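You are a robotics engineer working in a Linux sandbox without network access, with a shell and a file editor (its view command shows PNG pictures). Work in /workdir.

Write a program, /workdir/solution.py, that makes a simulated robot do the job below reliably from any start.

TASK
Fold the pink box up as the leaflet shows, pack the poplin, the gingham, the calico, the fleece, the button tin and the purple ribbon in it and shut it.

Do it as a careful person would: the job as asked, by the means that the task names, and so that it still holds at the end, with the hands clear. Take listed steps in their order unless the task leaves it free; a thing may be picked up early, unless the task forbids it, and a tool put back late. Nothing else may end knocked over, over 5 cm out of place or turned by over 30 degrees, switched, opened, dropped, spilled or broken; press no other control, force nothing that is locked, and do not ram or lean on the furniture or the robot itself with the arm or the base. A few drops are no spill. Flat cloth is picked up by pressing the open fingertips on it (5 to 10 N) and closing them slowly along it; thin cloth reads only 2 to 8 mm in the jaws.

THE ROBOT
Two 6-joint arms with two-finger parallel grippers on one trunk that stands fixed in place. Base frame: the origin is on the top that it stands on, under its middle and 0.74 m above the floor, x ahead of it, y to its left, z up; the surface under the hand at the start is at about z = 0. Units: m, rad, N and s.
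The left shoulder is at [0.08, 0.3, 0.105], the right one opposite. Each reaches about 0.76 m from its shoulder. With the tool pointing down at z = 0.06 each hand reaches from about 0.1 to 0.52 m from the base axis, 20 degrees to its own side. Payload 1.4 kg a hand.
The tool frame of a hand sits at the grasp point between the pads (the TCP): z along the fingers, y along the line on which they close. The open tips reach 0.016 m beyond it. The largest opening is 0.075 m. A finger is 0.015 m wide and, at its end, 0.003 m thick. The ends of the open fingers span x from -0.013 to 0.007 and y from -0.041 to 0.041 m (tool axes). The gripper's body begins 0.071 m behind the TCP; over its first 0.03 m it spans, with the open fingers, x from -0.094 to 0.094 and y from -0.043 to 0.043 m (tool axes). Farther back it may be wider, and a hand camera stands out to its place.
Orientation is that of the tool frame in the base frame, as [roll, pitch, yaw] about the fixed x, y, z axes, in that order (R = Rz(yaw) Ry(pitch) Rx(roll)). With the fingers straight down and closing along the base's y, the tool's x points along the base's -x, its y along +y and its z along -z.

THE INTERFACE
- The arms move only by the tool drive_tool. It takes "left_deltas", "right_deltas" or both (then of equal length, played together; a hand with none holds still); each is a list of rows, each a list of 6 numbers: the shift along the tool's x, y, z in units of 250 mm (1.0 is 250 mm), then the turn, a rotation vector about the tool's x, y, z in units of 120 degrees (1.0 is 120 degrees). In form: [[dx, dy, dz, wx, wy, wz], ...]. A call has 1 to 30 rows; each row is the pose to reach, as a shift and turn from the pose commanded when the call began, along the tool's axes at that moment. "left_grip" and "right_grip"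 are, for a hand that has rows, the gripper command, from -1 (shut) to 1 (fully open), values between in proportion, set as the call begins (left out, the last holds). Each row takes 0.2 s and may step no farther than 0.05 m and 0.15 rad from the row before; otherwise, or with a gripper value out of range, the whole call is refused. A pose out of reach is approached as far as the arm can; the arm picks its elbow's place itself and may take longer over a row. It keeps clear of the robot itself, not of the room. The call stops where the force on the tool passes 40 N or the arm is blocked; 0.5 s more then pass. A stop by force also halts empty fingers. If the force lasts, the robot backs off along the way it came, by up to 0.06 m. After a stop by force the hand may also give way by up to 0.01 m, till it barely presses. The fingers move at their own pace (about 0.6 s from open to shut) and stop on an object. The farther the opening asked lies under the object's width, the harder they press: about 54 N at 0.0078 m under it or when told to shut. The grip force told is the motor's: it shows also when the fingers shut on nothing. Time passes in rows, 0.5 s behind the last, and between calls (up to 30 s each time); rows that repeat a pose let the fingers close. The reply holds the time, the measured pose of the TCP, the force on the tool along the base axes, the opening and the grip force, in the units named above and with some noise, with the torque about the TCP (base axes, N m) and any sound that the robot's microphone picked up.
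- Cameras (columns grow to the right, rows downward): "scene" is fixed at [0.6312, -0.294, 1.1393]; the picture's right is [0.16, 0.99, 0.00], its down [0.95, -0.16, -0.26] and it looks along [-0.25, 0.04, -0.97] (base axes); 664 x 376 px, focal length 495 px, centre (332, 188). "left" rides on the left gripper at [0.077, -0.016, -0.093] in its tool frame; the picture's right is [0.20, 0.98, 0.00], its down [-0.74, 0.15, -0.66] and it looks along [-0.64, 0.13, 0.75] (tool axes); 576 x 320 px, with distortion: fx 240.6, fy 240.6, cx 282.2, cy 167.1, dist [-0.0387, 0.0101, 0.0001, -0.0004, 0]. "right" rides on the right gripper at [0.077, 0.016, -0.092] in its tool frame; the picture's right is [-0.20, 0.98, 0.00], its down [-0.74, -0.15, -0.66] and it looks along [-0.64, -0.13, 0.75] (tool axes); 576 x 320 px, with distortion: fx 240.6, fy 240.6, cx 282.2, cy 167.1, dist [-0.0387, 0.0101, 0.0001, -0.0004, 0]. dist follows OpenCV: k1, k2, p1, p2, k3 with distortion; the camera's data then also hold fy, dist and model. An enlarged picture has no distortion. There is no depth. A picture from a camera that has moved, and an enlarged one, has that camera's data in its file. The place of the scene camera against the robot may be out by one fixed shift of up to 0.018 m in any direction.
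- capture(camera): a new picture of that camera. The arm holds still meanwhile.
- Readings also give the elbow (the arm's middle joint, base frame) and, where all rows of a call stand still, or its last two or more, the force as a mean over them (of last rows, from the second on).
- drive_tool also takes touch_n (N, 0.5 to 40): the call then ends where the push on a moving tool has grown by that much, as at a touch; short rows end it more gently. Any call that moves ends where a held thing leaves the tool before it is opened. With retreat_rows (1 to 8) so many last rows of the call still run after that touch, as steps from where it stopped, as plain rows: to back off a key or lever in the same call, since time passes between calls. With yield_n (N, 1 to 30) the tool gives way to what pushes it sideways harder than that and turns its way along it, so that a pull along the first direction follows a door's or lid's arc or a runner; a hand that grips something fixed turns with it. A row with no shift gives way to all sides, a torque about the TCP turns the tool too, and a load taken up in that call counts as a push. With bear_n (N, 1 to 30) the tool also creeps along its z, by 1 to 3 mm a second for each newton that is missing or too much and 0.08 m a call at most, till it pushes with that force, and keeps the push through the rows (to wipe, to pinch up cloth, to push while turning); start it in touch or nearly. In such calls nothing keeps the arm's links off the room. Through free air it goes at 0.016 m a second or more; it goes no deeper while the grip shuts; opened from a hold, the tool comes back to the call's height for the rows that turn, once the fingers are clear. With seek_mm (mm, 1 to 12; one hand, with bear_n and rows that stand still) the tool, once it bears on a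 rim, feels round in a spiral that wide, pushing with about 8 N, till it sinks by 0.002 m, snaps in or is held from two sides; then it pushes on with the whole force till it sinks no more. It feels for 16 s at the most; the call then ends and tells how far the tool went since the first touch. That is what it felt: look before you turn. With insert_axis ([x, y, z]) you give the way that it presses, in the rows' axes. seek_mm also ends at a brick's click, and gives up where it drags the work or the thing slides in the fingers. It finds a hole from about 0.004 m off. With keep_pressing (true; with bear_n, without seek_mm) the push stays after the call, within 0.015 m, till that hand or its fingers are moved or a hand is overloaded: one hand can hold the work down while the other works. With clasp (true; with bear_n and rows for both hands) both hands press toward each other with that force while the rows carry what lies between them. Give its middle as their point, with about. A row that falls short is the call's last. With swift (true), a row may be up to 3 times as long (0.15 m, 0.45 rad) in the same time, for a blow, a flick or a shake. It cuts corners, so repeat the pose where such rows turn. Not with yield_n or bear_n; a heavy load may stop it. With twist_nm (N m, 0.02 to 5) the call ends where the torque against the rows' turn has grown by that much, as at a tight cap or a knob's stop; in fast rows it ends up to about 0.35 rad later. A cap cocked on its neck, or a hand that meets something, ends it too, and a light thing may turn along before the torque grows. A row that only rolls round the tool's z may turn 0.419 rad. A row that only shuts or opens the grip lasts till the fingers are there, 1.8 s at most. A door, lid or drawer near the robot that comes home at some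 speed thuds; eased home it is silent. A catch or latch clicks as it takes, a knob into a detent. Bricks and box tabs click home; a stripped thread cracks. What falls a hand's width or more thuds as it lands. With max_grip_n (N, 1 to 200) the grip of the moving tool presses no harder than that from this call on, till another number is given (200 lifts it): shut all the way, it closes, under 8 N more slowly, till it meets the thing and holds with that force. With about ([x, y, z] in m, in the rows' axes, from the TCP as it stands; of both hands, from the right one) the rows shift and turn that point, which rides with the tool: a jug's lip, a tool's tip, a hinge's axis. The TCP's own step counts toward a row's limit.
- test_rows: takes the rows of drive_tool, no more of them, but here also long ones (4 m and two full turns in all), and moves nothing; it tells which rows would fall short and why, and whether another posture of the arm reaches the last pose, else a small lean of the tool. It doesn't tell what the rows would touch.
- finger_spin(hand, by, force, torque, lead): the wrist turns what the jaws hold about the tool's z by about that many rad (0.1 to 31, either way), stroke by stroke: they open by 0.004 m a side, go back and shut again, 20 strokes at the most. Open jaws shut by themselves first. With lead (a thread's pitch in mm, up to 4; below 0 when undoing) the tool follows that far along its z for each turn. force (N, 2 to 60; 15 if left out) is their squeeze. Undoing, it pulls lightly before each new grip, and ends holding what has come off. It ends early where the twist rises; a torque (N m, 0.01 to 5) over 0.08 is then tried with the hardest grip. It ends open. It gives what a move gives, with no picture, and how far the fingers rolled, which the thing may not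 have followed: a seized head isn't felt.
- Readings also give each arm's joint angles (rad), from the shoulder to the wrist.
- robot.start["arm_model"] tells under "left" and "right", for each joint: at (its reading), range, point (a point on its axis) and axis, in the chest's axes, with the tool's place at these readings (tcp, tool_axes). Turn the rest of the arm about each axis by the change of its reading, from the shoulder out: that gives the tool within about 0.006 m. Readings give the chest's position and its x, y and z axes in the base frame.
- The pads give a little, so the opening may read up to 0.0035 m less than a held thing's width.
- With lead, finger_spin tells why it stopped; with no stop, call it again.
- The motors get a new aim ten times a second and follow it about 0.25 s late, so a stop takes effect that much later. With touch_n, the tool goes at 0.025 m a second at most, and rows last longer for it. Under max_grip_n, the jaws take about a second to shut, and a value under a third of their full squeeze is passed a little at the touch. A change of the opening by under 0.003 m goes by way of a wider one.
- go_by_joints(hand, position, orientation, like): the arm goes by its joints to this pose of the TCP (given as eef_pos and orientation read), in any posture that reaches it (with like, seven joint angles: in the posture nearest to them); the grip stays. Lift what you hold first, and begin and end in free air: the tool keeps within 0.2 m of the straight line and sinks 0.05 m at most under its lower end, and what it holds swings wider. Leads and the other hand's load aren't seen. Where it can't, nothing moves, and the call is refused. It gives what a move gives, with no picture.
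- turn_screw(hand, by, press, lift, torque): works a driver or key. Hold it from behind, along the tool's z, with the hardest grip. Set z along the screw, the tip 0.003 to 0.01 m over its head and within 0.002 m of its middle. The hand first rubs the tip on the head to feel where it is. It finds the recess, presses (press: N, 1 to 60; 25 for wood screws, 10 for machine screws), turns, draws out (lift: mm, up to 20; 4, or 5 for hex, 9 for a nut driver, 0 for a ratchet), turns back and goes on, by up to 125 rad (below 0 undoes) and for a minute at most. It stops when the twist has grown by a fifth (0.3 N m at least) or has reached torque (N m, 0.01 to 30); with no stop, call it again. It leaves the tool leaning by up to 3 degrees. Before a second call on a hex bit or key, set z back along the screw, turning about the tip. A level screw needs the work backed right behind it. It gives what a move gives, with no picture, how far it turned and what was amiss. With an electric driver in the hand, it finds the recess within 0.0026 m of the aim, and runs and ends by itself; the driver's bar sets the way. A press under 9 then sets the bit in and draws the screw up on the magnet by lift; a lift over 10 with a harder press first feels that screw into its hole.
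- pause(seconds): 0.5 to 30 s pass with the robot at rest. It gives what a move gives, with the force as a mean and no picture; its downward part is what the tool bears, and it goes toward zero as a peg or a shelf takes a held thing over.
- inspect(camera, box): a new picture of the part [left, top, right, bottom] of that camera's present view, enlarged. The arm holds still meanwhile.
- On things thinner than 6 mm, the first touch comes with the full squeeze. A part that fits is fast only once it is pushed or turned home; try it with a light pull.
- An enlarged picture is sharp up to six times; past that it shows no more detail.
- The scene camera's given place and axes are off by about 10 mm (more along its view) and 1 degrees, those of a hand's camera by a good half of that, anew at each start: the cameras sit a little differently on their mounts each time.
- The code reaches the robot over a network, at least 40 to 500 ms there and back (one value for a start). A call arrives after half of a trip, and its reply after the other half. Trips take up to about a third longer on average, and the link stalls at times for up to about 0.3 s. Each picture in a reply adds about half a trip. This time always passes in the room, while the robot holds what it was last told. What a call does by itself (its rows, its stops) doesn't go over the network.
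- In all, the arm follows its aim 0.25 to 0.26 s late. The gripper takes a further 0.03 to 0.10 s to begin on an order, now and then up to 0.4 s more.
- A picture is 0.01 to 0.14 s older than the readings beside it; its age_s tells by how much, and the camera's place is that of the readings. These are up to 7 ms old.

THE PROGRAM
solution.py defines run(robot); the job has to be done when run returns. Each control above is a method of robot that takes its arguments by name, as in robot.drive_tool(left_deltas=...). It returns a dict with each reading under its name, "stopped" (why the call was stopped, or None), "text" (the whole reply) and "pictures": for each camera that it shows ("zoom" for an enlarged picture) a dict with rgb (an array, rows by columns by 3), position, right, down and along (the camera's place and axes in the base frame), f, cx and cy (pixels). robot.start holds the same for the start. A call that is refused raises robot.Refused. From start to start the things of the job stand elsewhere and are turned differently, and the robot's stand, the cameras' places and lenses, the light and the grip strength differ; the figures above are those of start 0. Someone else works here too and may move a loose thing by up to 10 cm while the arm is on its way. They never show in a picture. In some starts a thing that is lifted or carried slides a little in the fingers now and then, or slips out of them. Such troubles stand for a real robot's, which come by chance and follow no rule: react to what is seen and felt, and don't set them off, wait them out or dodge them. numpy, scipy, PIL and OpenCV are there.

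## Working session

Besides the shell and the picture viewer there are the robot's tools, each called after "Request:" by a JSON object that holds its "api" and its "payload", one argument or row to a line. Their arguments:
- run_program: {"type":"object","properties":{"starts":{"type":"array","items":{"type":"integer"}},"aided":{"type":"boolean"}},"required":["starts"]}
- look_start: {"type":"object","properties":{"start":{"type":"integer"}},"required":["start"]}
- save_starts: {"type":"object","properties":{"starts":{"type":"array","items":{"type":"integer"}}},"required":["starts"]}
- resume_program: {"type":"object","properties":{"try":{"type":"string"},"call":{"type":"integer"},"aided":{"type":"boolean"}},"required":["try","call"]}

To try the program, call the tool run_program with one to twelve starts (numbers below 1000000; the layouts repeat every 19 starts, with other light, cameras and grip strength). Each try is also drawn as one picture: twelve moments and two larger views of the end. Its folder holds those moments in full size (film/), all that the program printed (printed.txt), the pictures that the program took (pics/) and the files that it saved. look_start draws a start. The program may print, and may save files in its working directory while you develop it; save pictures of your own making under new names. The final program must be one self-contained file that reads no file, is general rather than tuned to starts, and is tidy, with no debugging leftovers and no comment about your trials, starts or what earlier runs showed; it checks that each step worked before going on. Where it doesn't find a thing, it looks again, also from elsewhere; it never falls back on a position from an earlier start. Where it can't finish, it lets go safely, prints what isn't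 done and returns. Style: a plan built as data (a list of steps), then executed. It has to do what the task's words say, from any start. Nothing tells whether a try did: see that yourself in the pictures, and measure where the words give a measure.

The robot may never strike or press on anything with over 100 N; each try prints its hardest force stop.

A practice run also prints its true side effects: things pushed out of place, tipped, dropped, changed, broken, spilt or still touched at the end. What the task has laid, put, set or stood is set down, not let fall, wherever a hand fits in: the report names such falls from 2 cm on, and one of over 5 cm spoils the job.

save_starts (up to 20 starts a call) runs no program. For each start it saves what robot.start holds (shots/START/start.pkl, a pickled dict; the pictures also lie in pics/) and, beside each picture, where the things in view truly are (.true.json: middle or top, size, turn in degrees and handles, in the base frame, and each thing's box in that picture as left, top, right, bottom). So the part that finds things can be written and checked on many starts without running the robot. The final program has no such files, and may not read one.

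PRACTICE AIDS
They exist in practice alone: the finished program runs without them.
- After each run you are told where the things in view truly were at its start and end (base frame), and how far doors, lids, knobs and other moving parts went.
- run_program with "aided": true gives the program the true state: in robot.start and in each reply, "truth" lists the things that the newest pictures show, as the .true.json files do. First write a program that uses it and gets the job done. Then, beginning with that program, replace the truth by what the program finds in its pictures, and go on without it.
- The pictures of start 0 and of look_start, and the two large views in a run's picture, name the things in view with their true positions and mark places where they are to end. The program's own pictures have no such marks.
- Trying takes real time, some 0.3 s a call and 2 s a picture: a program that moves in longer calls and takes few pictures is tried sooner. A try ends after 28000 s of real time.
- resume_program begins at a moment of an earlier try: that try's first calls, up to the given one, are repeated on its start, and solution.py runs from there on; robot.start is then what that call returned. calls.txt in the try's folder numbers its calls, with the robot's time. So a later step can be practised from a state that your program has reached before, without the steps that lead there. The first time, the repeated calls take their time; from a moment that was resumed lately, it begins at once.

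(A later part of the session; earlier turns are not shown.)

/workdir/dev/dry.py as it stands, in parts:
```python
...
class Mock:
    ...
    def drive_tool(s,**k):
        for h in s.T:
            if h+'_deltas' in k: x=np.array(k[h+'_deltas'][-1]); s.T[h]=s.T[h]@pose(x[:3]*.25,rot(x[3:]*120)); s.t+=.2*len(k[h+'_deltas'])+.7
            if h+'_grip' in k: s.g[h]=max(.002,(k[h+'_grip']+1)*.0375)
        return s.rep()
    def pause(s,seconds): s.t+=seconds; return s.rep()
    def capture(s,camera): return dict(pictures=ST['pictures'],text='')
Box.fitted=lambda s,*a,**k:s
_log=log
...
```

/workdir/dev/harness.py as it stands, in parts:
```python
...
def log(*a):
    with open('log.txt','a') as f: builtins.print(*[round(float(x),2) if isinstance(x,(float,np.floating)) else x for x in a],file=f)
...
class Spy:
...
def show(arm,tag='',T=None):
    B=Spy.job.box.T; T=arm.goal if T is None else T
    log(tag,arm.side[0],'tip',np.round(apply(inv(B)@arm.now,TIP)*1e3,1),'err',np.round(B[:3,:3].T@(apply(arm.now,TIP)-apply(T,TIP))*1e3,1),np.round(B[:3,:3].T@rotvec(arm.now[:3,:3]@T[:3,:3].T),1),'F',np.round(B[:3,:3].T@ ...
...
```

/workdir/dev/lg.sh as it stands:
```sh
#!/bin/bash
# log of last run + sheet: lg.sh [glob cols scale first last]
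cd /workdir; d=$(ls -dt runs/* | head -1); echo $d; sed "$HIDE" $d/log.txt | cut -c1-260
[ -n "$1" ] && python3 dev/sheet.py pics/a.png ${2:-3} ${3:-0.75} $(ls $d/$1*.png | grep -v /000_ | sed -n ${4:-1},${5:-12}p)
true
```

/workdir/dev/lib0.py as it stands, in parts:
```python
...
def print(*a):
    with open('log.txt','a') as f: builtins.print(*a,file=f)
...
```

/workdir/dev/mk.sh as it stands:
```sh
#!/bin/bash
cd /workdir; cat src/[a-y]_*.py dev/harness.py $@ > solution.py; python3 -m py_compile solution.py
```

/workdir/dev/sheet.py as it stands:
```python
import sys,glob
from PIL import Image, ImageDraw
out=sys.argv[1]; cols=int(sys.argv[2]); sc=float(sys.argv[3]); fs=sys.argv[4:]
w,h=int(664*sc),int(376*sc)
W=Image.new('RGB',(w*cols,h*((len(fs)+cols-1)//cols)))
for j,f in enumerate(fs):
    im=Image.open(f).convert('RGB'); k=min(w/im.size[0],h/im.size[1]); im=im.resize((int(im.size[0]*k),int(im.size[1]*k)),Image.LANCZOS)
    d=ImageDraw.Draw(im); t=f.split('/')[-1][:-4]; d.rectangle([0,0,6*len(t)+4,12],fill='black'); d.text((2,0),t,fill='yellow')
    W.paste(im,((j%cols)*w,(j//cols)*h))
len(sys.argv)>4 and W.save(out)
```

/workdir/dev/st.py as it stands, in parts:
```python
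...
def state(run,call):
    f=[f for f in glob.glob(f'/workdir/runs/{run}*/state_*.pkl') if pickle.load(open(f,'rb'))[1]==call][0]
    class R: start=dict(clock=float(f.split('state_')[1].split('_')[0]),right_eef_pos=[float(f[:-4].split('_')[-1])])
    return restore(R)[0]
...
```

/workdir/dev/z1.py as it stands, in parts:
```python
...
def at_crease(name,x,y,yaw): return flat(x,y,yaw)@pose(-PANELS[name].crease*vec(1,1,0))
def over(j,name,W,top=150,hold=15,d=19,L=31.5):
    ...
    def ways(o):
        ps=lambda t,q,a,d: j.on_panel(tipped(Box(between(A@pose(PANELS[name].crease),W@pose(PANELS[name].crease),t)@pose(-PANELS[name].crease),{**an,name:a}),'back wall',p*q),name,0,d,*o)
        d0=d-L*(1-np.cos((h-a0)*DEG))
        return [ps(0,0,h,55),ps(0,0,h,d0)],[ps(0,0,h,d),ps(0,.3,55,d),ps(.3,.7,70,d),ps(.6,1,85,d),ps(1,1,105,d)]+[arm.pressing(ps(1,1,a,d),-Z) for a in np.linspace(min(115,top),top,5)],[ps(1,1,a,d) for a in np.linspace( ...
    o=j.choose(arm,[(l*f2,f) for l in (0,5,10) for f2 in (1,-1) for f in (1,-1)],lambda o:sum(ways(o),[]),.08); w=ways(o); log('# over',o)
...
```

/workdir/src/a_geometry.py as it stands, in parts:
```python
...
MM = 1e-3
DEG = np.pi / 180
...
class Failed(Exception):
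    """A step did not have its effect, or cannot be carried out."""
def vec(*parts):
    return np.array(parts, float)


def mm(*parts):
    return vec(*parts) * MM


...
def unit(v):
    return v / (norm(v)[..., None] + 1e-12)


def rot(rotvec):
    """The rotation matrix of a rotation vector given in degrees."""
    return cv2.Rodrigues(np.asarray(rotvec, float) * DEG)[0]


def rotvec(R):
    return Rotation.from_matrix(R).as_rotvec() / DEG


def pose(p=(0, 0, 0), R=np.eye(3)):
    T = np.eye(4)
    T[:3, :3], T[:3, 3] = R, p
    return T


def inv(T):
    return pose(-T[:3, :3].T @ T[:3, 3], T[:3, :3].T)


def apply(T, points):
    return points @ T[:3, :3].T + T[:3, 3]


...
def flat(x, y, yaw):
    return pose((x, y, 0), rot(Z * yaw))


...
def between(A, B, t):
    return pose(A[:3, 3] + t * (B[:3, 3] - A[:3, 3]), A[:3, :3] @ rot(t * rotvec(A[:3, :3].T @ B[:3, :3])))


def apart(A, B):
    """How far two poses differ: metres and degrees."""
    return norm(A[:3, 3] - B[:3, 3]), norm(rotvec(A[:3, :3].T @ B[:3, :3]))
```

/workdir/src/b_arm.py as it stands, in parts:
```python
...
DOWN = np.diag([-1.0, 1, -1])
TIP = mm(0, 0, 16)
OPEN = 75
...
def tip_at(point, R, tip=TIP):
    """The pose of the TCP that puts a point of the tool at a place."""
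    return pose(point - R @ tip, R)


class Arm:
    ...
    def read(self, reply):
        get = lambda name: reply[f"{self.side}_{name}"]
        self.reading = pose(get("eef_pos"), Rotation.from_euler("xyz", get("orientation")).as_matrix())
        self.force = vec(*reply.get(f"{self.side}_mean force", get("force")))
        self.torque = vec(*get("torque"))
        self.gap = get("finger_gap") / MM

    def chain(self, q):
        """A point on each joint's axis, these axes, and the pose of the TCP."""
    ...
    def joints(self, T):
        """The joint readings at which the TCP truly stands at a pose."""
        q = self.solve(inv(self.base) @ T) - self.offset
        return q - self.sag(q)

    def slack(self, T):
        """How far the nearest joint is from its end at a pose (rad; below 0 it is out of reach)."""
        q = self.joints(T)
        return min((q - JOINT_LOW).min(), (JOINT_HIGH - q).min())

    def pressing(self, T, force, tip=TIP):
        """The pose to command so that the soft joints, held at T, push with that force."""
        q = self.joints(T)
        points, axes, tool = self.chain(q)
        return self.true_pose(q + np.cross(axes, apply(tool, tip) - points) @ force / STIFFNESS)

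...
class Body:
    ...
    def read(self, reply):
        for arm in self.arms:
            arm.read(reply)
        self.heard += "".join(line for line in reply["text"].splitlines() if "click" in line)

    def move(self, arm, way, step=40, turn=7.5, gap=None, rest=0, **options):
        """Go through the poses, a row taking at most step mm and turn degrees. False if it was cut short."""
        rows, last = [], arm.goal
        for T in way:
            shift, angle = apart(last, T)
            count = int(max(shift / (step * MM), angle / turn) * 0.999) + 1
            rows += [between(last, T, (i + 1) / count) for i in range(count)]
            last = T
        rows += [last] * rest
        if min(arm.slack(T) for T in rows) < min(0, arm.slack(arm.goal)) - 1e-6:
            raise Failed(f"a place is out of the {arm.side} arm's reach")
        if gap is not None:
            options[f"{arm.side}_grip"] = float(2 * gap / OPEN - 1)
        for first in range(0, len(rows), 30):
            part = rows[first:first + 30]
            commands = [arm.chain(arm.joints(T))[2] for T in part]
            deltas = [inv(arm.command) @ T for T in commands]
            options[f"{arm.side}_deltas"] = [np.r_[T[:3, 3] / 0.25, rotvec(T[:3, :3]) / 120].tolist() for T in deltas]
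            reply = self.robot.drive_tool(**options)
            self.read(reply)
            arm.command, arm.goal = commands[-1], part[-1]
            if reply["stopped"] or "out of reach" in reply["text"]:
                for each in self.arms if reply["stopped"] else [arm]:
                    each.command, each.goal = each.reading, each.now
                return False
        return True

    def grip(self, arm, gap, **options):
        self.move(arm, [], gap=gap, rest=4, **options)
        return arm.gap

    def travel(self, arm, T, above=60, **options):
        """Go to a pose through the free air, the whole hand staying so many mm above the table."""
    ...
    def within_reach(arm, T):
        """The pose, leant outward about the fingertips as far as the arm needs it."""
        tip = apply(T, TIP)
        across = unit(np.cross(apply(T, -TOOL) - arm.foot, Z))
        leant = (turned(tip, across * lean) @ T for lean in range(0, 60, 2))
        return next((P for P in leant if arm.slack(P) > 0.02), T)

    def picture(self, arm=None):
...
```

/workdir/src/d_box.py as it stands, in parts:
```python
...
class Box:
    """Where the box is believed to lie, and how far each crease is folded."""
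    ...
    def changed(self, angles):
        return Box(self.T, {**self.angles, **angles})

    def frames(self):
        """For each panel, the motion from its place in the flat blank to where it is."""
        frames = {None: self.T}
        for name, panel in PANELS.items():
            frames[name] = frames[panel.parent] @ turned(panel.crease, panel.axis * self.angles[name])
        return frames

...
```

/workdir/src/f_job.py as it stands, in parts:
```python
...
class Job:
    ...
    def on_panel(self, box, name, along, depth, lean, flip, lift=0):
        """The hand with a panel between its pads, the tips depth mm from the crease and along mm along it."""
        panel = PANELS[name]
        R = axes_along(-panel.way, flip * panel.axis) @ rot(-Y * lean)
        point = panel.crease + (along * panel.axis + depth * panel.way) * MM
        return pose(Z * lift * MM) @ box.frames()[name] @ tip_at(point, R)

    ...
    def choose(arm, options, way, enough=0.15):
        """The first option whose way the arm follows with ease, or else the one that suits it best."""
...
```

Request:
{"api": "resume_program", "payload": {
  "try": "050_start15",
  "call": 491,
  "aided": true
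}}

```text
start 15: the program ran to its end; ended at 1090 s after 81 calls; force stops 0; side effects: kit box lid is still touched; picture: runs/052_start15/film.png
truly, at the start (base frame, m): pink box middle [0.313, -0.298, 0.002], turned 84.0 degrees; poplin middle [0.279, 0.215, 0.016], turned -35.0 degrees; gingham middle [0.367, 0.146, 0.016], turned -40.0 degrees; calico middle [0.231, 0.153, 0.016], turned -41.0 degrees; fleece middle [0.32, 0.084, 0.016], turned -36.0 degrees; button tin middle [0.189, 0.087, 0.017], turned -38.0 degrees; purple ribbon middle [0.268, 0.026, 0.017], turned -38.0 degrees; pink box front wall middle [0.404, -0.308, 0.002], turned to -0.0 degrees (shut 90.0, open 0.0); pink box wall top middle [0.426, -0.311, 0.002], turned to -0.0 degrees (shut 90.0, open 0.0); pink box inner wall middle [0.448, -0.313, 0.002], turned to 0.0 degrees (shut 90.0, open 0.0); pink box right front ear middle [0.418, -0.188, 0.002], turned to 0.0 degrees (shut 90.0, open 0.0); pink box left front ear middle [0.391, -0.429, 0.002], turned to 0.0 degrees (shut 90.0, open 0.0); pink box right side middle [0.326, -0.178, 0.002], turned to 0.0 degrees (shut 90.0, open 0.0); pink box left side middle [0.299, -0.418, 0.002], turned to 0.0 degrees (shut 90.0, open 0.0); pink box back wall middle [0.222, -0.288, 0.002], turned to -0.0 degrees (shut 90.0, open 0.0); pink box right back ear middle [0.236, -0.168, 0.002], turned to 0.0 degrees (shut 90.0, open 0.0)
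truly, at the end (base frame, m): pink box middle [0.354, -0.168, 0.002], turned 155.0 degrees; poplin middle [0.279, 0.215, 0.016], turned -35.0 degrees; gingham middle [0.367, 0.146, 0.016], turned -40.0 degrees; calico middle [0.231, 0.153, 0.016], turned -41.0 degrees; button tin middle [0.189, 0.087, 0.017], turned -38.0 degrees; purple ribbon middle [0.268, 0.026, 0.017], turned -38.0 degrees; pink box lid flap middle [0.372, -0.13, 0.122], turned to 29.2 degrees (shut 90.0, open 0.0); pink box lid middle [0.343, -0.191, 0.08], turned to 64.9 degrees (shut 90.0, open 0.0); pink box wall top middle [0.384, -0.106, 0.041], turned to 82.2 degrees (shut 90.0, open 0.0); pink box front wall middle [0.385, -0.103, 0.021], turned to 89.3 degrees (shut 90.0, open 0.0); pink box right lid wing middle [0.259, -0.14, 0.07], turned to 88.7 degrees (shut 90.0, open 0.0); pink box left lid wing middle [0.435, -0.223, 0.07], turned to 89.2 degrees (shut 90.0, open 0.0); pink box right side middle [0.262, -0.124, 0.021], turned to 88.8 degrees (shut 90.0, open 0.0); pink box left side middle [0.446, -0.211, 0.021], turned to 88.7 degrees (shut 90.0, open 0.0); pink box back wall middle [0.322, -0.236, 0.021], turned to 78.1 degrees (shut 90.0, open 0.0); pink box right back ear middle [0.253, -0.196, 0.021], turned to 88.4 degrees (shut 90.0, open 0.0)
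truly, parts that move: pink box front wall turns from 90 (shut) to 0 (open) degrees: -0 at the start, -0 to 89.4 on the way, 89.3 at the end; pink box wall top turns from 90 (shut) to 0 (open) degrees: -0 at the start, -0 to 82.2 on the way, 82.2 at the end; pink box inner wall turns from 90 (shut) to 0 (open) degrees: 0 at the start, 0 to 97.1 on the way, 97 at the end; pink box right front ear turns from 90 (shut) to 0 (open) degrees: 0 at the start, 0 to 0 on the way, 0 at the end; pink box left front ear turns from 90 (shut) to 0 (open) degrees: 0 at the start, 0 to 89.8 on the way, 89.8 at the end; pink box right side turns from 90 (shut) to 0 (open) degrees: 0 at the start, 0 to 90.8 on the way, 88.8 at the end; pink box left side turns from 90 (shut) to 0 (open) degrees: 0 at the start, 0 to 88.7 on the way, 88.7 at the end; pink box back wall turns from 90 (shut) to 0 (open) degrees: -0 at the start, -0 to 90.7 on the way, 78.1 at the end
```

```bash
cd /workdir && HIDE='s/ \(FW\|WT\|IW\|.FE\)[0-9]\S*//g;/^#/d;/^ \[/d;/^ fit/d;/^shut/d;/ease/d;s/ M \[[^]]*\]//' dev/lg.sh
```

```text
runs/052_start15
resumed 050_start15/state_947.2_0.4527.pkl 947.2
hold l tip [102.8 -36.9  27.1] err [0.9 1.1 1.6] [0.1 0.1 0. ] F [ 3.3 -0.4  0.7] gap 2.1 T[[0.352, -0.172, 0.002] 155.0 0] RS89 LW89 RW89 FL60
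up r tip [ -0.3  26.9 157.6] err [-0.3  3.2 -1.6] [ 0.3 -0.3 -0.6] F [0.4 1.6 0. ] gap 69.9 T[[0.353, -0.171, 0.002] 155.0 0] RS89 LID13 LW89 RW89 FL60
(105, 55) r tip [ -0.4  29.6 153.6] err [-0.4  0.6 -0.2] [ 0.  -0.  -0.3] F [-0.5  0.4  1.9] gap 55.0 T[[0.353, -0.171, 0.002] 155.0 0] RS89 LID14 LW89 RW89 FL68
(105, 47) r tip [ -1.1  30.5 152.3] err [-1.1 -1.2  1.4] [-0.2  0.4 -0.2] F [-0.2 -0.3  2.8] gap 47.1 T[[0.353, -0.171, 0.002] 155.0 0] RS89 LID15 LW89 RW89 FL73
(105, 40) r tip [ -0.7  32.1 151.7] err [-0.7 -2.   3.3] [-1.1  0.2  0.1] F [-1.2 -0.5  3.9] gap 40.5 T[[0.353, -0.171, 0.002] 155.0 0] RS89 LID16 LW89 RW89 FL80
(105, 34) r tip [ -1.1  33.3 151.2] err [-1.1 -2.9  5. ] [-1.5  0.4  0.1] F [-1.4 -0.9  6.4] gap 34.7 T[[0.353, -0.171, 0.002] 155.0 0] RS89 LID16 LW89 RW89 FL86
(110, 34) r tip [ -0.6  25.9 144.5] err [-0.6 -1.2  1.7] [-1.   0.1  0. ] F [-0.3 -1.5  5.9] gap 34.7 T[[0.353, -0.171, 0.002] 155.0 0] RS89 LID21 LW89 RW89 FL98
(120, 34) r tip [ -0.6   8.6 134.4] err [-0.6 -1.3  0.9] [-0.4  0.6  0.2] F [-0.4 -1.7  4.6] gap 34.7 T[[0.352, -0.172, 0.002] 155.0 0] LBE90 RBE90 BW90 LID31 LW89 RW89 FL98
(132, 34) r tip [  0.3  -2.6 114.1] err [ 0.3  5.5 -4.5] [1.9 0.2 0.5] F [ 0.3 -1.   2.6] gap 35.0 T[[0.346, -0.183, 0.002] 155.0 0] LS88 RS89 BW91 LID47 LW89 RW89 FL96
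(142, 34) r tip [  1.  -12.2  99.1] err [ 1.   8.3 -4.5] [ 2.2 -0.   0.4] F [ 0.3 -0.5  1.5] gap 34.5 T[[0.343, -0.19, 0.002] 155.0 0] LS88 RS89 BW91 LID58 LW89 RW89 FL76
(155, 34) r tip [  1.5 -22.5  79.7] err [ 1.5  9.8 -1.6] [2.7 0.1 0.5] F [0.6 0.9 0.5] gap 34.5 T[[0.341, -0.193, 0.002] 155.0 0] LS88 RS89 LID68 LW89 RW89 FL67
(164, 34) r tip [  0.8 -31.3  64.7] err [0.8 6.2 0.2] [ 1.4 -0.3  0.5] F [0.5 1.4 0.6] gap 34.5 T[[0.344, -0.19, 0.002] 155.0 0] LS88 RS89 BW91 LID75 LW89 RW89 FL63
(168, 34) r tip [ -0.3 -37.3  57.8] err [-0.3  1.8  0.4] [ 0.3 -0.2  0.1] F [0.  0.8 1.2] gap 34.5 T[[0.346, -0.187, 0.002] 155.0 0] LS88 RS89 BW91 LID78 LW89 RW89 FL61
(172, 40) r tip [ -0.8 -41.7  54.4] err [-0.8  2.3 -0.7] [1.3 0.4 0.1] F [-0.8 -0.7  1.8] gap 40.5 T[[0.346, -0.186, 0.002] 155.0 0] LS88 RS89 BW91 LID82 LW89 RW89 FL56
(176, 42) r tip [  0.2 -43.5  52.7] err [0.1 2.2 2.4] [ 0.5  0.4 -0.1] F [-0.3  0.   3. ] gap 42.3 T[[0.346, -0.185, 0.002] 155.0 0] LS88 RS89 BW91 LID84 LW89 RW89 FL46
(180, 42) r tip [  0.5 -44.2  50.2] err [0.5 1.8 6.6] [-0.3  0.1  0. ] F [-0.6  0.3  5.9] gap 42.6 T[[0.346, -0.185, 0.002] 155.0 0] LS89 RS89 BW91 LID85 LW89 RW89 FL36
press r tip [  0.2 -43.6  48.1] err [0.2 2.4 4.6] [ 0.1  0.3 -0.1] F [-0.4  0.2  8.6] gap 42.3 T[[0.346, -0.185, 0.002] 155.0 0] LS89 RS89 BW91 LID86 LW89 RW89 FL28
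press r tip [ -0.7 -42.5  44.8] err [-0.7  3.5  1.3] [ 0.3  0.4 -0.2] F [-0.5 -0.5 14.1] gap 42.3 T[[0.346, -0.185, 0.002] 155.0 0] LS89 RS89 BW90 LID88 LW89 RW89 FL10
== done 42 shut call 562 t 1051.0
free T[[0.354, -0.168, 0.002] 155.0 0] LS89 RS89 RBE88 BW78 LID65 LW89 RW89 FL29
30 s T[[0.354, -0.168, 0.002] 155.0 0] LS89 RS89 RBE88 BW78 LID65 LW89 RW89 FL29
== done 43 let call 572 t 1089.9
```

```bash
cd /workdir && python3 - <<'E'
s=open('src/b_arm.py').read()
a=s.index("    def move(self, arm, way"); b=s.index("    def grip(self")
s=s[:a]+'''    def move(self, arm, way, gap=None, **options):
        """Take one hand through the poses. False if it was cut short."""
        if gap is not None:
            options[f"{arm.side}_grip"] = float(2 * gap / OPEN - 1)
        return self.move_together([arm], [[T] for T in way], **options)

    def move_together(self, arms, way, step=40, turn=7.5, rest=0, **options):
        """The way lists a pose for each of the arms; a row takes at most step mm and turn degrees."""
        rows, last = [], [arm.goal for arm in arms]
        for poses in way:
            shift, angle = np.max([apart(A, B) for A, B in zip(last, poses)], 0)
            count = int(max(shift / (step * MM), angle / turn) * 0.999) + 1
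            rows += [[between(A, B, (i + 1) / count) for A, B in zip(last, poses)] for i in range(count)]
            last = poses
        rows += [last] * rest
        for arm, poses in zip(arms, zip(*rows)):
            if min(arm.slack(T) for T in poses) < min(0, arm.slack(arm.goal)) - 1e-6:
                raise Failed(f"a place is out of the {arm.side} arm's reach")
        for first in range(0, len(rows), 30):
            for arm, poses in zip(arms, zip(*rows[first:first + 30])):
                commands = [arm.chain(arm.joints(T))[2] for T in poses]
                deltas = [inv(arm.command) @ T for T in commands]
                options[f"{arm.side}_deltas"] = [np.r_[T[:3, 3] / 0.25, rotvec(T[:3, :3]) / 120].tolist() for T in deltas]
                arm.command, arm.goal = commands[-1], poses[-1]
            reply = self.robot.drive_tool(**options)
            self.read(reply)
            if reply["stopped"] or "out of reach" in reply["text"]:
                for arm in self.arms if reply["stopped"] else arms:
                    arm.command, arm.goal = arm.reading, arm.now
                return False
        return True

'''+s[b:]
open('src/b_arm.py','w').write(s)
E
cat > dev/z5.py <<'E'
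def wing_touch(j,B,arm,theta,w,o,off=0,f=0,fr=0,fn=0,bb=12,u=218):
    s=np.sign(B[1,0])*(1 if arm is j.left else -1); name='right wing' if s>0 else 'left wing'
    fs=Box(B,{**j.box.angles,'back wall':min(theta,90),'lid':max(0,theta-90),name:w}).frames()
    tilt,lean,spin=o
    R=B[:3,:3]@rot(X*lean)@rot(Y*s*tilt)@rot(Z*spin)@DOWN
    p=apply(fs[name],mm(s*(96.8+bb),u,0))+B[:3,0]*s*(off+2.5)*MM
    return arm.pressing(tip_at(p,R),-B[:3,0]*s*f-fs['lid'][:3,1]*fr+fs['lid'][:3,2]*fn)
def clasp(j,W=100,F=5):
    b=j.body; B=j.box.T; a0=j.box.angles['back wall']; opts={}
    for arm in b.arms:
        opts[arm.side]=j.choose(arm,[(t,l,sp) for l in (0,10,20,30,-10) for t in (35,45,55) for sp in (90,-90)],lambda o:[wing_touch(j,B,arm,th,W,o,off) for th in (a0,70,100,130,165) for off in (0,30)],.12)
    log('#',opts)
    at=lambda th,w,**k:[wing_touch(j,B,arm,th,w,opts[arm.side],**k) for arm in b.arms]
    def rep(th,w):
        b.picture(); b.picture(j.right)
        for arm,T in zip(b.arms,at(th,w)): show(arm,(th,w),T); Spy.fresh=set()
    for arm,T in zip(b.arms,at(a0,90,off=45)): b.travel(arm,b.within_reach(arm,pose(Z*.07)@T),gap=0,above=150); b.move(arm,[T])
    b.move_together(b.arms,[at(a0,90,off=25),at(a0,90,off=8,f=1.5),at(a0,W,f=F)],step=6,rest=1); rep(a0,W)
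    for th,fr in ((60,0),(80,.7),(95,1.2),(112,1.2),(128,.7),(140,.3),(152,0),(163,0)):
        b.move_together(b.arms,[at(t,W,f=F,fr=fr,fn=.45) for t in (th-8,th)],step=8,rest=1); rep(th,W)
    b.robot.pause(seconds=15)
    b.move_together(b.arms,[at(163,87,f=1,fn=.2),at(163,87,off=25)],step=6,rest=1); rep(163,87)
    b.robot.pause(seconds=30); rep(163,87)
PLAN=[None]*29+[(ease,),(carry,'left side',0,[at_crease('left wing',.27,-.36,68)]),(over,'left wing',at_crease('left wing',.29,-.36,103),100,1),(ease,),
(carry,'left side',0,[at_crease("right wing",.27,-.32,114)]),(over,'right wing',at_crease('right wing',.29,-.29,72),100,1),
(ease,),(carry,'left side',0,[flat(.36,-.31,130)]),(ease,),(bw,76,(10,),15),(ease,),(carry,'left side',0,[flat(.35,-.3,200)]),(ease,),(carry,'left side',0,[flat(.28,-.22,272)]),(clasp,)]
E
sed -i 's/ps(1,1,105,d)\]/ps(1,1,min(top,105),d)]/' dev/z1.py
dev/mk.sh dev/y[1-6].py dev/z[1-5].py; cat dev/st.py; python3 - <<'E'
import sys; sys.path.insert(0,'/workdir/dev')
from st import *
E
```

```text
# load a checkpoint for offline kinematics: from st import *
import glob,pickle,os
os.makedirs('/tmp/dry',exist_ok=True)
exec(compile(open('/workdir/solution.py').read(),'/workdir/solution.py','exec')); os.chdir('/tmp/dry')
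def state(run,call):
    f=[f for f in glob.glob(f'/workdir/runs/{run}*/state_*.pkl') if pickle.load(open(f,'rb'))[1]==call][0]
    class R: start=dict(clock=float(f.split('state_')[1].split('_')[0]),right_eef_pos=[float(f[:-4].split('_')[-1])])
    return restore(R)[0]
def lim(arm,Ts):
    s=[(arm.slack(T),int(np.argmin(np.minimum(arm.joints(T)-JOINT_LOW,JOINT_HIGH-arm.joints(T))))+1) for T in Ts]; return '%5.2f/%d'%min(s)
```

```bash
cd /workdir && python3 - <<'E'
import sys; sys.path.insert(0,'/workdir/dev')
from st import *
j=state('050',491)
for x,y,yaw in itertools.product((.26,.32),(-.29,-.2,-.1),(250,270,290,310)):
    B=flat(x,y,yaw); o=[]
    for arm in j.body.arms:
        r=[]
        for t in (35,45):
            best=max((min(min(arm.slack(wing_touch(j,B,arm,th,100,(t,l,sp),off)) for th in (40,70,100,130,165) for off in (0,30)),.15)-abs(l)*1e-4,l,sp) for l in (-10,0,10,20,30,40) for sp in (90,-90))
            r.append('%5.2f l%d s%d'%best)
        o.append(' | '.join(r))
    print(x,y,yaw,'   L',o[0],'   R',o[1])
E
```

```text
0.26 -0.29 250    L -0.22 l0 s90 | -0.22 l0 s90    R  0.08 l30 s90 | -0.07 l30 s90
0.26 -0.29 270    L  0.15 l20 s90 |  0.15 l10 s90    R  0.01 l40 s90 | -0.11 l40 s-90
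0.26 -0.29 290    L  0.15 l0 s90 |  0.15 l0 s90    R -0.08 l40 s-90 | -0.27 l40 s-90
0.26 -0.29 310    L  0.15 l0 s-90 |  0.15 l0 s-90    R -0.26 l40 s-90 | -0.46 l40 s-90
0.26 -0.2 250    L  0.15 l30 s90 |  0.15 l30 s90    R  0.15 l20 s90 |  0.05 l20 s90
0.26 -0.2 270    L  0.15 l0 s90 |  0.15 l0 s90    R  0.15 l30 s90 |  0.04 l30 s90
0.26 -0.2 290    L  0.15 l0 s90 |  0.15 l0 s90    R  0.12 l40 s90 | -0.09 l40 s90
0.26 -0.2 310    L  0.15 l0 s-90 |  0.15 l0 s-90    R -0.09 l40 s90 | -0.22 l40 s-90
0.26 -0.1 250    L  0.15 l20 s90 |  0.15 l20 s90    R  0.15 l0 s90 |  0.15 l0 s90
0.26 -0.1 270    L  0.15 l0 s90 |  0.15 l0 s90    R  0.15 l10 s90 |  0.15 l10 s90
0.26 -0.1 290    L  0.15 l0 s90 |  0.15 l0 s90    R  0.15 l20 s90 |  0.15 l30 s90
0.26 -0.1 310    L  0.15 l0 s-90 |  0.15 l0 s-90    R  0.15 l30 s90 |  0.03 l40 s90
0.32 -0.29 250    L -0.22 l0 s90 | -0.22 l0 s90    R  0.15 l20 s90 |  0.15 l40 s90
0.32 -0.29 270    L  0.15 l40 s90 |  0.15 l30 s90    R  0.15 l40 s90 | -0.08 l40 s90
0.32 -0.29 290    L  0.15 l0 s90 |  0.15 l0 s90    R -0.10 l40 s-90 | -0.27 l40 s-90
0.32 -0.29 310    L  0.15 l0 s-90 |  0.15 l0 s90    R -0.32 l40 s-90 | -0.68 l40 s-90
0.32 -0.2 250    L  0.04 l40 s90 |  0.13 l40 s90    R  0.15 l10 s90 |  0.15 l10 s90
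0.32 -0.2 270    L  0.15 l20 s90 |  0.15 l10 s90    R  0.15 l20 s90 |  0.15 l30 s90
0.32 -0.2 290    L  0.15 l0 s90 |  0.15 l0 s90    R  0.15 l40 s90 | -0.07 l40 s90
0.32 -0.2 310    L  0.15 l0 s90 |  0.15 l0 s90    R -0.12 l40 s-90 | -0.29 l40 s-90
0.32 -0.1 250    L  0.15 l30 s90 |  0.15 l30 s90    R  0.15 l0 s90 |  0.15 l0 s90
0.32 -0.1 270    L  0.15 l10 s90 |  0.15 l0 s90    R  0.15 l10 s90 |  0.15 l10 s90
0.32 -0.1 290    L  0.15 l0 s90 |  0.15 l0 s90    R  0.15 l30 s90 |  0.15 l30 s90
0.32 -0.1 310    L  0.15 l0 s90 |  0.15 l0 s90    R  0.14 l40 s90 | -0.22 l40 s90
```

```bash
cd /workdir && sed -i 's/flat(.28,-.22,272)/flat(.28,-.19,265)/' dev/z5.py && dev/mk.sh dev/y[1-6].py dev/z[1-5].py && python3 - <<'E'
import re
s=open('dev/dry.py').read()
s=s.replace("Box.fitted=lambda s,*a,**k:s","Box.fitted=lambda s,*a,**k:s.changed({'back wall':10} if 12<s.angles['back wall']<20 else {})")
open('dev/dry.py','w').write(s)
E
python3 dev/dry.py 050 387 | grep -v ease | tail -8
```

```text
# bw 1
== done 38 bw call 479 t 878.2
# carry (0, 1)
== done 40 carry call 491 t 891.2
# carry (0, -1)
== done 42 carry call 504 t 911.7
# {'left': (55, 0, 90), 'right': (35, 20, 90)}
== done 43 clasp call 554 t 1014.5
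```

Request:
{"api": "resume_program", "payload": {
  "try": "050_start15",
  "call": 387,
  "aided": true
}}

```text
start 15: the program ran to its end; ended at 1026 s after 167 calls; force stops 0; side effects: kit box front is still touched; kit box lid is still touched; kit box flap is still touched; picture: runs/053_start15/film.png
truly, at the start (base frame, m): pink box middle [0.313, -0.298, 0.002], turned 84.0 degrees; poplin middle [0.279, 0.215, 0.016], turned -35.0 degrees; gingham middle [0.367, 0.146, 0.016], turned -40.0 degrees; calico middle [0.231, 0.153, 0.016], turned -41.0 degrees; fleece middle [0.32, 0.084, 0.016], turned -36.0 degrees; button tin middle [0.189, 0.087, 0.017], turned -38.0 degrees; purple ribbon middle [0.268, 0.026, 0.017], turned -38.0 degrees; pink box front wall middle [0.404, -0.308, 0.002], turned to -0.0 degrees (shut 90.0, open 0.0); pink box wall top middle [0.426, -0.311, 0.002], turned to -0.0 degrees (shut 90.0, open 0.0); pink box inner wall middle [0.448, -0.313, 0.002], turned to 0.0 degrees (shut 90.0, open 0.0); pink box right front ear middle [0.418, -0.188, 0.002], turned to 0.0 degrees (shut 90.0, open 0.0); pink box left front ear middle [0.391, -0.429, 0.002], turned to 0.0 degrees (shut 90.0, open 0.0); pink box right side middle [0.326, -0.178, 0.002], turned to 0.0 degrees (shut 90.0, open 0.0); pink box left side middle [0.299, -0.418, 0.002], turned to 0.0 degrees (shut 90.0, open 0.0); pink box back wall middle [0.222, -0.288, 0.002], turned to -0.0 degrees (shut 90.0, open 0.0); pink box right back ear middle [0.236, -0.168, 0.002], turned to 0.0 degrees (shut 90.0, open 0.0)
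truly, at the end (base frame, m): pink box middle [0.152, -0.154, 0.002], turned -67.0 degrees; poplin middle [0.279, 0.215, 0.016], turned -35.0 degrees; pink box inside top [0.154, -0.154, 0.003], turned -67.0 degrees; gingham middle [0.367, 0.146, 0.016], turned -40.0 degrees; fleece middle [0.32, 0.084, 0.016], turned -36.0 degrees; button tin middle [0.189, 0.087, 0.017], turned -38.0 degrees; pink box lid middle [0.262, -0.107, 0.096], turned to 4.4 degrees (shut 90.0, open 0.0); pink box lid flap middle [0.279, -0.099, 0.168], turned to 60.0 degrees (shut 90.0, open 0.0); pink box left lid wing middle [0.211, -0.014, 0.103], turned to 54.6 degrees (shut 90.0, open 0.0); pink box right lid wing middle [0.297, -0.209, 0.102], turned to 45.1 degrees (shut 90.0, open 0.0); pink box right side middle [0.192, -0.247, 0.021], turned to 90.7 degrees (shut 90.0, open 0.0); pink box back wall middle [0.227, -0.122, 0.019], turned to 60.5 degrees (shut 90.0, open 0.0); pink box right back ear middle [0.247, -0.199, 0.021], turned to 88.1 degrees (shut 90.0, open 0.0); pink box left back ear middle [0.184, -0.053, 0.021], turned to 86.4 degrees (shut 90.0, open 0.0); pink box left side middle [0.112, -0.061, 0.021], turned to 88.4 degrees (shut 90.0, open 0.0); pink box wall top middle [0.089, -0.181, 0.041], turned to 81.8 degrees (shut 90.0, open 0.0)
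truly, parts that move: pink box front wall turns from 90 (shut) to 0 (open) degrees: -0 at the start, -0 to 89.3 on the way, 89.3 at the end; pink box wall top turns from 90 (shut) to 0 (open) degrees: -0 at the start, -0 to 81.8 on the way, 81.8 at the end; pink box inner wall turns from 90 (shut) to 0 (open) degrees: 0 at the start, 0 to 97.2 on the way, 97.1 at the end; pink box right front ear turns from 90 (shut) to 0 (open) degrees: 0 at the start, 0 to 89.5 on the way, 89.5 at the end; pink box left front ear turns from 90 (shut) to 0 (open) degrees: 0 at the start, 0 to 89.5 on the way, 89.5 at the end; pink box right side turns from 90 (shut) to 0 (open) degrees: 0 at the start, 0 to 90.9 on the way, 90.7 at the end; pink box left side turns from 90 (shut) to 0 (open) degrees: 0 at the start, 0 to 92 on the way, 88.4 at the end; pink box back wall turns from 90 (shut) to 0 (open) degrees: -0 at the start, -0 to 76.7 on the way, 60.5 at the end
```

```bash
cd /workdir && HIDE='s/ \(FW\|WT\|IW\|.FE\)[0-9]\S*//g;/^#/d;/^ \[/d;/^ fit/d;/^shut/d;/ease/d;s/ M \[[^]]*\]//' dev/lg.sh 'pics/*' 4 0.5 29 52 | tail -n 32
```

```text
tipped r tip [-101.1   70.9   54. ] err [ 1.4 -2.8 -1.2] [-1.  -1.1 -0.5] F [ 1.3 -0.5  4.1] gap 2.1 T[[0.314, -0.342, 0.074] 132.0 77] LS88 LBE88 RBE89 BW77 LW55
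held r tip [-101.1   70.9   54. ] err [ 1.4 -2.8 -1.2] [-1.  -1.1 -0.5] F [ 1.3 -0.5  4.1] gap 2.1 T[[0.314, -0.342, 0.074] 132.0 77] LS88 LBE88 RBE89 BW77 LW55
after 10 T[[0.36, -0.306, 0.002] 130.0 0] LS88 LBE83 RBE88 BW36 LW55
== done 38 bw call 479 t 896.5
== done 40 carry call 491 t 912.4
== done 42 carry call 504 t 935.3
(np.float64(33.28419631788407), 100) l tip [-99.  187.3  91. ] err [-0.3 -0.  -1. ] [ 1.  -0.  -0.5] F [-4.8 -0.8 -0.4] gap 0.0 T[[0.277, -0.19, 0.002] -92.0 0] RS91 LBE83 RBE88 BW37 LW55 RW64 FL60
(np.float64(33.28419631788407), 100) r tip [ 94.6 185.3  87.9] err [-4.1 -2.  -4. ] [-0.5  2.7  1. ] F [ 4.5 -0.7  0.1] gap 0.0 
(60, 100) l tip [-97.8 133.9 130.3] err [ 0.9 -0.4 -4. ] [ 0.4 -0.  -1. ] F [-3.9  1.9 -0.1] gap 0.0 T[[0.241, -0.186, 0.015] -94.0 9] LS88 RS91 LBE83 RBE88 BW38 LW55 RW62 FL60
(60, 100) r tip [ 94.8 132.4 129.5] err [-3.9 -2.  -4.8] [-0.8  2.4  1.1] F [ 4.4  0.3 -0. ] gap 0.0 
(80, 100) l tip [-98.8  83.2 139.8] err [-0.  -1.9 -8. ] [-0.3  0.8 -0.7] F [-3.9  0.1 -0.8] gap 0.0 T[[0.195, -0.182, 0.02] -95.0 11] LS88 RS91 LBE83 RBE88 BW39 LW55 RW60 FL60
(80, 100) r tip [ 95.   79.7 142.5] err [-3.7 -5.4 -5.3] [-1.7  2.2  1.2] F [4.2 0.6 0.1] gap 0.0 
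(95, 100) l tip [-97.4  50.5 139.1] err [ 1.3  0.3 -7.4] [ 0.   0.8 -0.4] F [-2.9  1.5  0.1] gap 0.0 T[[0.183, -0.181, 0.012] -96.0 5] LS88 RS91 LBE86 RBE88 BW55 LID2 LW55 RW55 FL60
(95, 100) r tip [ 96.6  46.2 141.5] err [-2.1 -4.  -4.9] [-1.8  1.7  1. ] F [3.5 0.9 0.4] gap 0.0 
(112, 100) l tip [-96.1  24.6 137.6] err [2.6 4.6 2. ] [ 1.3 -0.7 -0.1] F [-3.1  1.   1.8] gap 0.0 T[[0.179, -0.179, 0.006] -95.0 2] LS88 RS91 LBE87 RBE88 BW66 LID5 LW55 RW54 FL60
(112, 100) r tip [ 97.9  23.8 133.4] err [-0.8  3.7 -2.2] [-0.   1.5  0.8] F [3.7 1.6 1. ] gap 0.0 
(128, 100) l tip [-91.6  -2.8 119.1] err [7.1 1.4 1.5] [ 1.4 -1.2 -1. ] F [-0.4  1.3  0. ] gap 0.0 T[[0.165, -0.157, 0.004] -80.0 2] LS88 RS91 RBE88 BW62 LID4 LW55 RW45 FL60
(128, 100) r tip [ 85.8 -10.9 119.6] err [-12.9  -6.6   2. ] [-2.2  5.   0.8] F [0.1 0.5 0.1] gap 0.0 
(140, 100) l tip [-91.1 -17.4 104.7] err [7.6 1.3 4.6] [ 1.5 -1.4 -1.2] F [-0.3  1.1  0. ] gap 0.0 T[[0.157, -0.155, 0.002] -73.0 0] LS88 RS91 RBE88 BW62 LID4 LW55 RW45 FL60
(140, 100) r tip [ 83.2 -26.7 103.9] err [-15.5  -8.    3.7] [-2.6  5.2  0.9] F [0.1 0.3 0.1] gap 0.0 
NOTE 537 right hand out of reach, approached as far as the arm can: row 2 (row 2: the arm would meet the robot's body; short by 0.004 m and 0.0 rad)
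(152, 100) l tip [-90.6 -25.7  93.3] err [ 8.1  3.5 13.2] [ 1.5 -1.8 -1.4] F [-0.1  0.5  0.1] gap 0.0 T[[0.154, -0.154, 0.002] -69.0 0] LS88 RS91 LBE86 RBE88 BW61 LID4 LW55 RW45 FL60
(152, 100) r tip [ 82.  -34.1  93.7] err [-16.7  -4.9  13.6] [-2.8  5.8  1. ] F [0.3 0.3 0.1] gap 0.0 
NOTE 541 right hand out of reach, approached as far as the arm can: row 1 (row 1: the arm would meet the robot's body; short by 0.008 m and 0.017 rad)
(163, 100) l tip [-90.1 -27.3  88.9] err [ 8.6  7.6 28.7] [ 1.9 -2.  -1.1] F [-0.3  1.6  0.5] gap 0.0 T[[0.153, -0.154, 0.002] -68.0 0] LS88 RS91 LBE86 RBE88 BW61 LID4 LW55 RW45 FL60
(163, 100) r tip [ 82.  -34.1  93.7] err [-16.7   0.9  33.5] [-2.8  5.8  1. ] F [0.2 0.4 0.2] gap 0.0 
NOTE 546 right hand out of reach, approached as far as the arm can: row 1 (row 1: the arm would meet the robot's body; short by 0.005 m and 0.017 rad)
(163, 87) l tip [-90.4 -27.9  87.7] err [11.   7.  27.4] [ 2.3 -2.5 -1.1] F [-0.1  1.2  0.7] gap 0.0 T[[0.152, -0.154, 0.002] -67.0 0] LS88 RS91 LBE86 RBE88 BW60 LID4 LW55 RW45 FL60
(163, 87) r tip [ 82.  -33.3  93.9] err [-19.4   1.6  33.6] [-2.4  5.8  0.7] F [ 0.2 -0.  -0. ] gap 0.0 
(163, 87) l tip [-90.6 -28.5  87.3] err [10.8  6.4 27. ] [ 2.2 -2.4 -1.1] F [-0.5  1.   0.9] gap 0.0 T[[0.152, -0.154, 0.002] -67.0 0] LS88 RS91 LBE86 RBE88 BW60 LID4 LW55 RW45 FL60
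(163, 87) r tip [ 82.  -33.5  93.8] err [-19.4   1.4  33.5] [-2.5  5.8  0.5] F [0.  0.1 0.1] gap 0.0 
== done 43 clasp call 554 t 1025.9
```

View /workdir/pics/a.png

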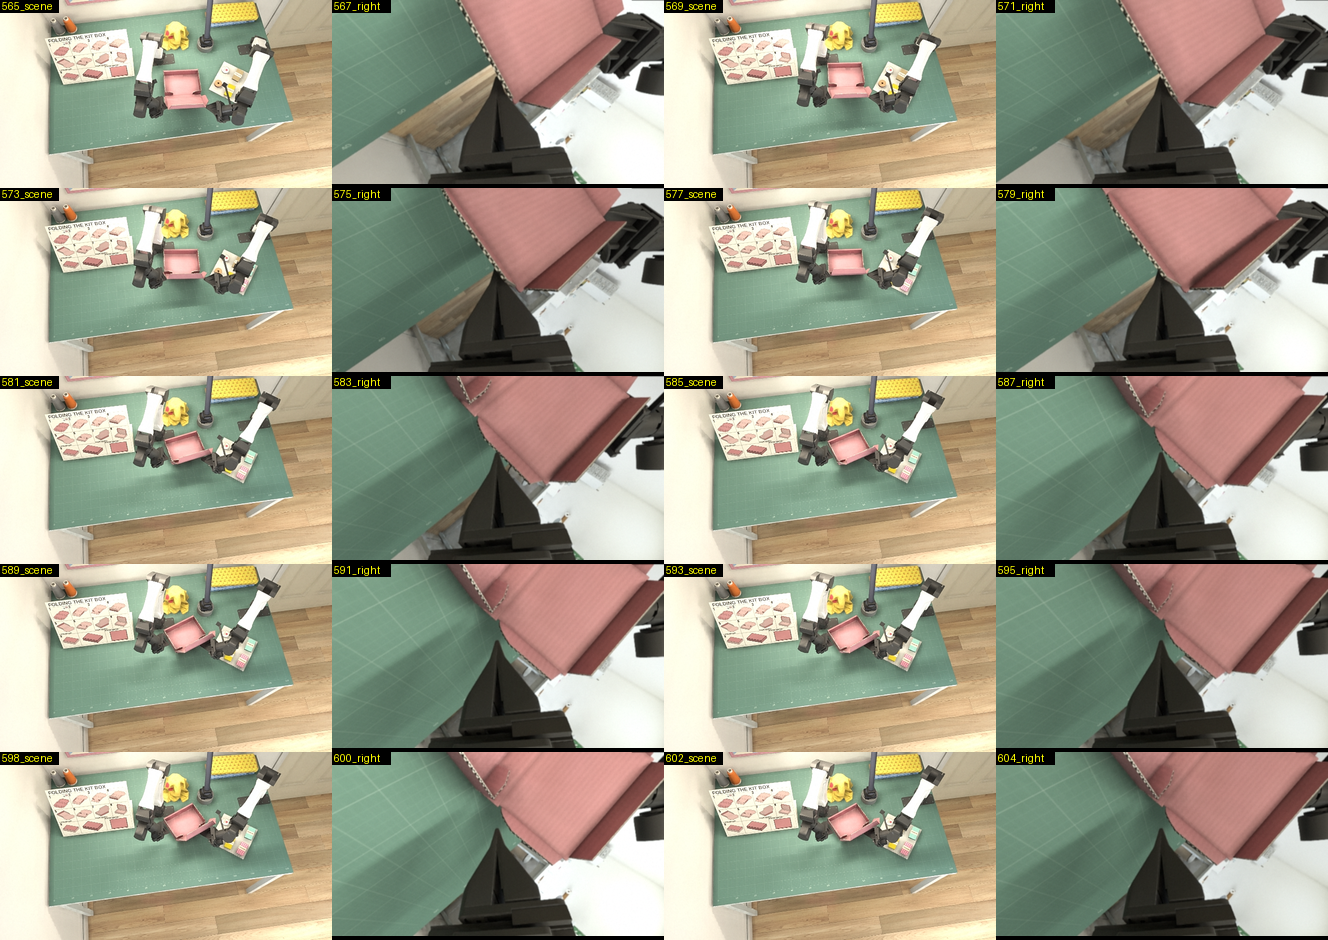

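```bash
cd /workdir && cat > dev/z6.py <<'E'
def lidf(j,th,**an): return j.box.changed({'back wall':min(th,90),'lid':max(0,th-90),**an}).frames()
def corner(R,n,y): return mm(7 if R[:,0]@n>0 else -13,y,16)
def rep(j,tag,pairs,cam):
    j.body.picture(); j.body.picture(cam)
    for arm,T in pairs: show(arm,tag,T); Spy.fresh=set()
def swing(j,top=138):
    b=j.body; B=j.box.T; a0=j.box.angles['back wall']; L,Rr=j.left,j.right
    hold=lambda o,d: pose(B[:3,1]*.003)@j.on_panel(j.box.changed({'front wall':89.5}),'front wall',50+(d-24)*.8,d,o[0]*o[1],o[1])
    o=j.choose(L,[(l,f) for l in (-45,45) for f in (1,-1) if hold((l,f),24)[:3,2]@B[:3,0]>0],lambda o:[hold(o,70),hold(o,24)]); log('# hold',o,apply(inv(B)@hold(o,24),TIP),hold(o,24)[:3,0])
    def hook(lam,th,off=0,up=0,f=0,fr=0):
        F=lidf(j,th)['lid']; R=B[:3,:3]@rot(X*lam[0])@rot(Z*lam[1])@DOWN; y=25*np.sign(R[:,1]@B[:3,1])
        p=apply(F,mm(0,230,0)) if th>90+lam[0] else apply(F,mm(0,244,0))+R[:,2]*.014
        return Rr.pressing(tip_at(p+B[:3,0]*.02+B[:3,1]*off*MM+Z*up*MM,R,mm(0,y,16)),F[:3,2]*f-F[:3,1]*fr,mm(0,y,16))
    way=lambda l:[hook(l,a0,20,60),hook(l,a0,20)]+[hook(l,th,f=.6*min(1,(th-a0)/50),fr=.8*(th>130)) for th in np.linspace(a0,top,12)]
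    l=j.choose(Rr,[(l,s) for l in (10,15,20,25,30) for s in (0,180)],way,.08); log('# hook',l); w=way(l)
    b.travel(Rr,w[0],gap=50,above=165)
    b.travel(L,hold(o,70),gap=30); b.move(L,[hold(o,24)],step=15); b.grip(L,0); show(L,'hold')
    b.move(Rr,w[1:],step=15,rest=1); rep(j,'up',[(Rr,hook(l,top))],Rr)
    b.grip(L,24); b.move(L,[hold(o,60),pose(B[:3,:3]@mm(-80,0,20))@hold(o,60)],step=15); rep(j,'free',[(Rr,hook(l,top))],L)
def wings(j,t0=138,t1=163,F=4.5,G=35):
    b=j.body; B=j.box.T; L,Rr=j.left,j.right
    def st(arm,o,th,g,f=0,up=0,out=0,fn=0):
        s=-1 if arm is L else 1; Fr=lidf(j,th)['lid']; J=Fr[:3,:3]@vec(-s*np.cos(28*DEG),0,-np.sin(28*DEG))
        D=B[:3,:3]@rot(X*o[0])@-Z; z=unit(D-J*(D@J)); R=np.c_[np.cross(J*o[1],z),J*o[1],z]
        T=tip_at(apply(Fr,mm(s*(63.5+out),212,0))+Z*up*MM,R,corner(R,Fr[:3,2],o[1]*g/2))
        return arm.pressing(T,-B[:3,0]*s*f+Fr[:3,2]*fn)
    os_={a.side:j.choose(a,[(l,f) for l in (-10,0,10,20,30) for f in (1,-1)],lambda o:[st(a,o,t0,70,up=40),st(a,o,t0,G,F),st(a,o,t1,G,F)],.08) for a in b.arms}; log('#',os_)
    one=lambda a,*p,**k: st(a,os_[a.side],*p,**k); at=lambda *p,**k:[one(a,*p,**k) for a in b.arms]
    b.move(L,[one(L,t0,70,up=15,out=90),one(L,t0,70,up=15),one(L,t0,70,fn=.4)],step=15,gap=70,rest=1)
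    b.move(Rr,[b.within_reach(Rr,pose(Z*.035)@Rr.goal)],step=10); rep(j,'left holds',[(L,one(L,t0,70))],L)
    b.travel(Rr,one(Rr,t0,70,up=40,out=10),gap=70,above=150); b.move(Rr,[one(Rr,t0,70)],step=12,rest=1); rep(j,'both',zip(b.arms,at(t0,70)),L)
    gr=lambda g:dict(left_grip=2*g/OPEN-1,right_grip=2*g/OPEN-1)
    for g,f in ((60,0),(52,.2),(45,.45),(40,.7),(G,1)): b.move_together(b.arms,[at(t0,g,F*f,fn=.4)],rest=1,**gr(g))
    rep(j,'squeezed',zip(b.arms,at(t0,G)),L)
    for th in (150,t1): b.move_together(b.arms,[at(th,G,F,fn=.5)],step=6,rest=1); rep(j,th,zip(b.arms,at(th,G)),L)
    b.move_together(b.arms,[at(t1,50,0,fn=.5)],rest=2,**gr(50)); rep(j,'opened',zip(b.arms,at(t1,50)),L)
    b.robot.pause(seconds=10)
    b.move_together(b.arms,[at(t1,50,up=15),at(t1,50,up=60,out=10)],step=8); rep(j,'off',[(L,None)],L)
    b.robot.pause(seconds=30); rep(j,'30 s',[(L,None)],L)
PLAN[43:]=[(swing,),(wings,)]
E
dev/mk.sh dev/y[1-6].py dev/z[1-6].py; python3 dev/dry.py 053 504
```

```text
# hold (45, 1) [-0.05 -0.07  0.03] [ 0.07  0.7  -0.71]
# hook (10, 180)
== done 43 swing call 518 t 962.7
# {'left': (-10, -1), 'right': (0, 1)}
== done 44 wings call 558 t 1048.0
```

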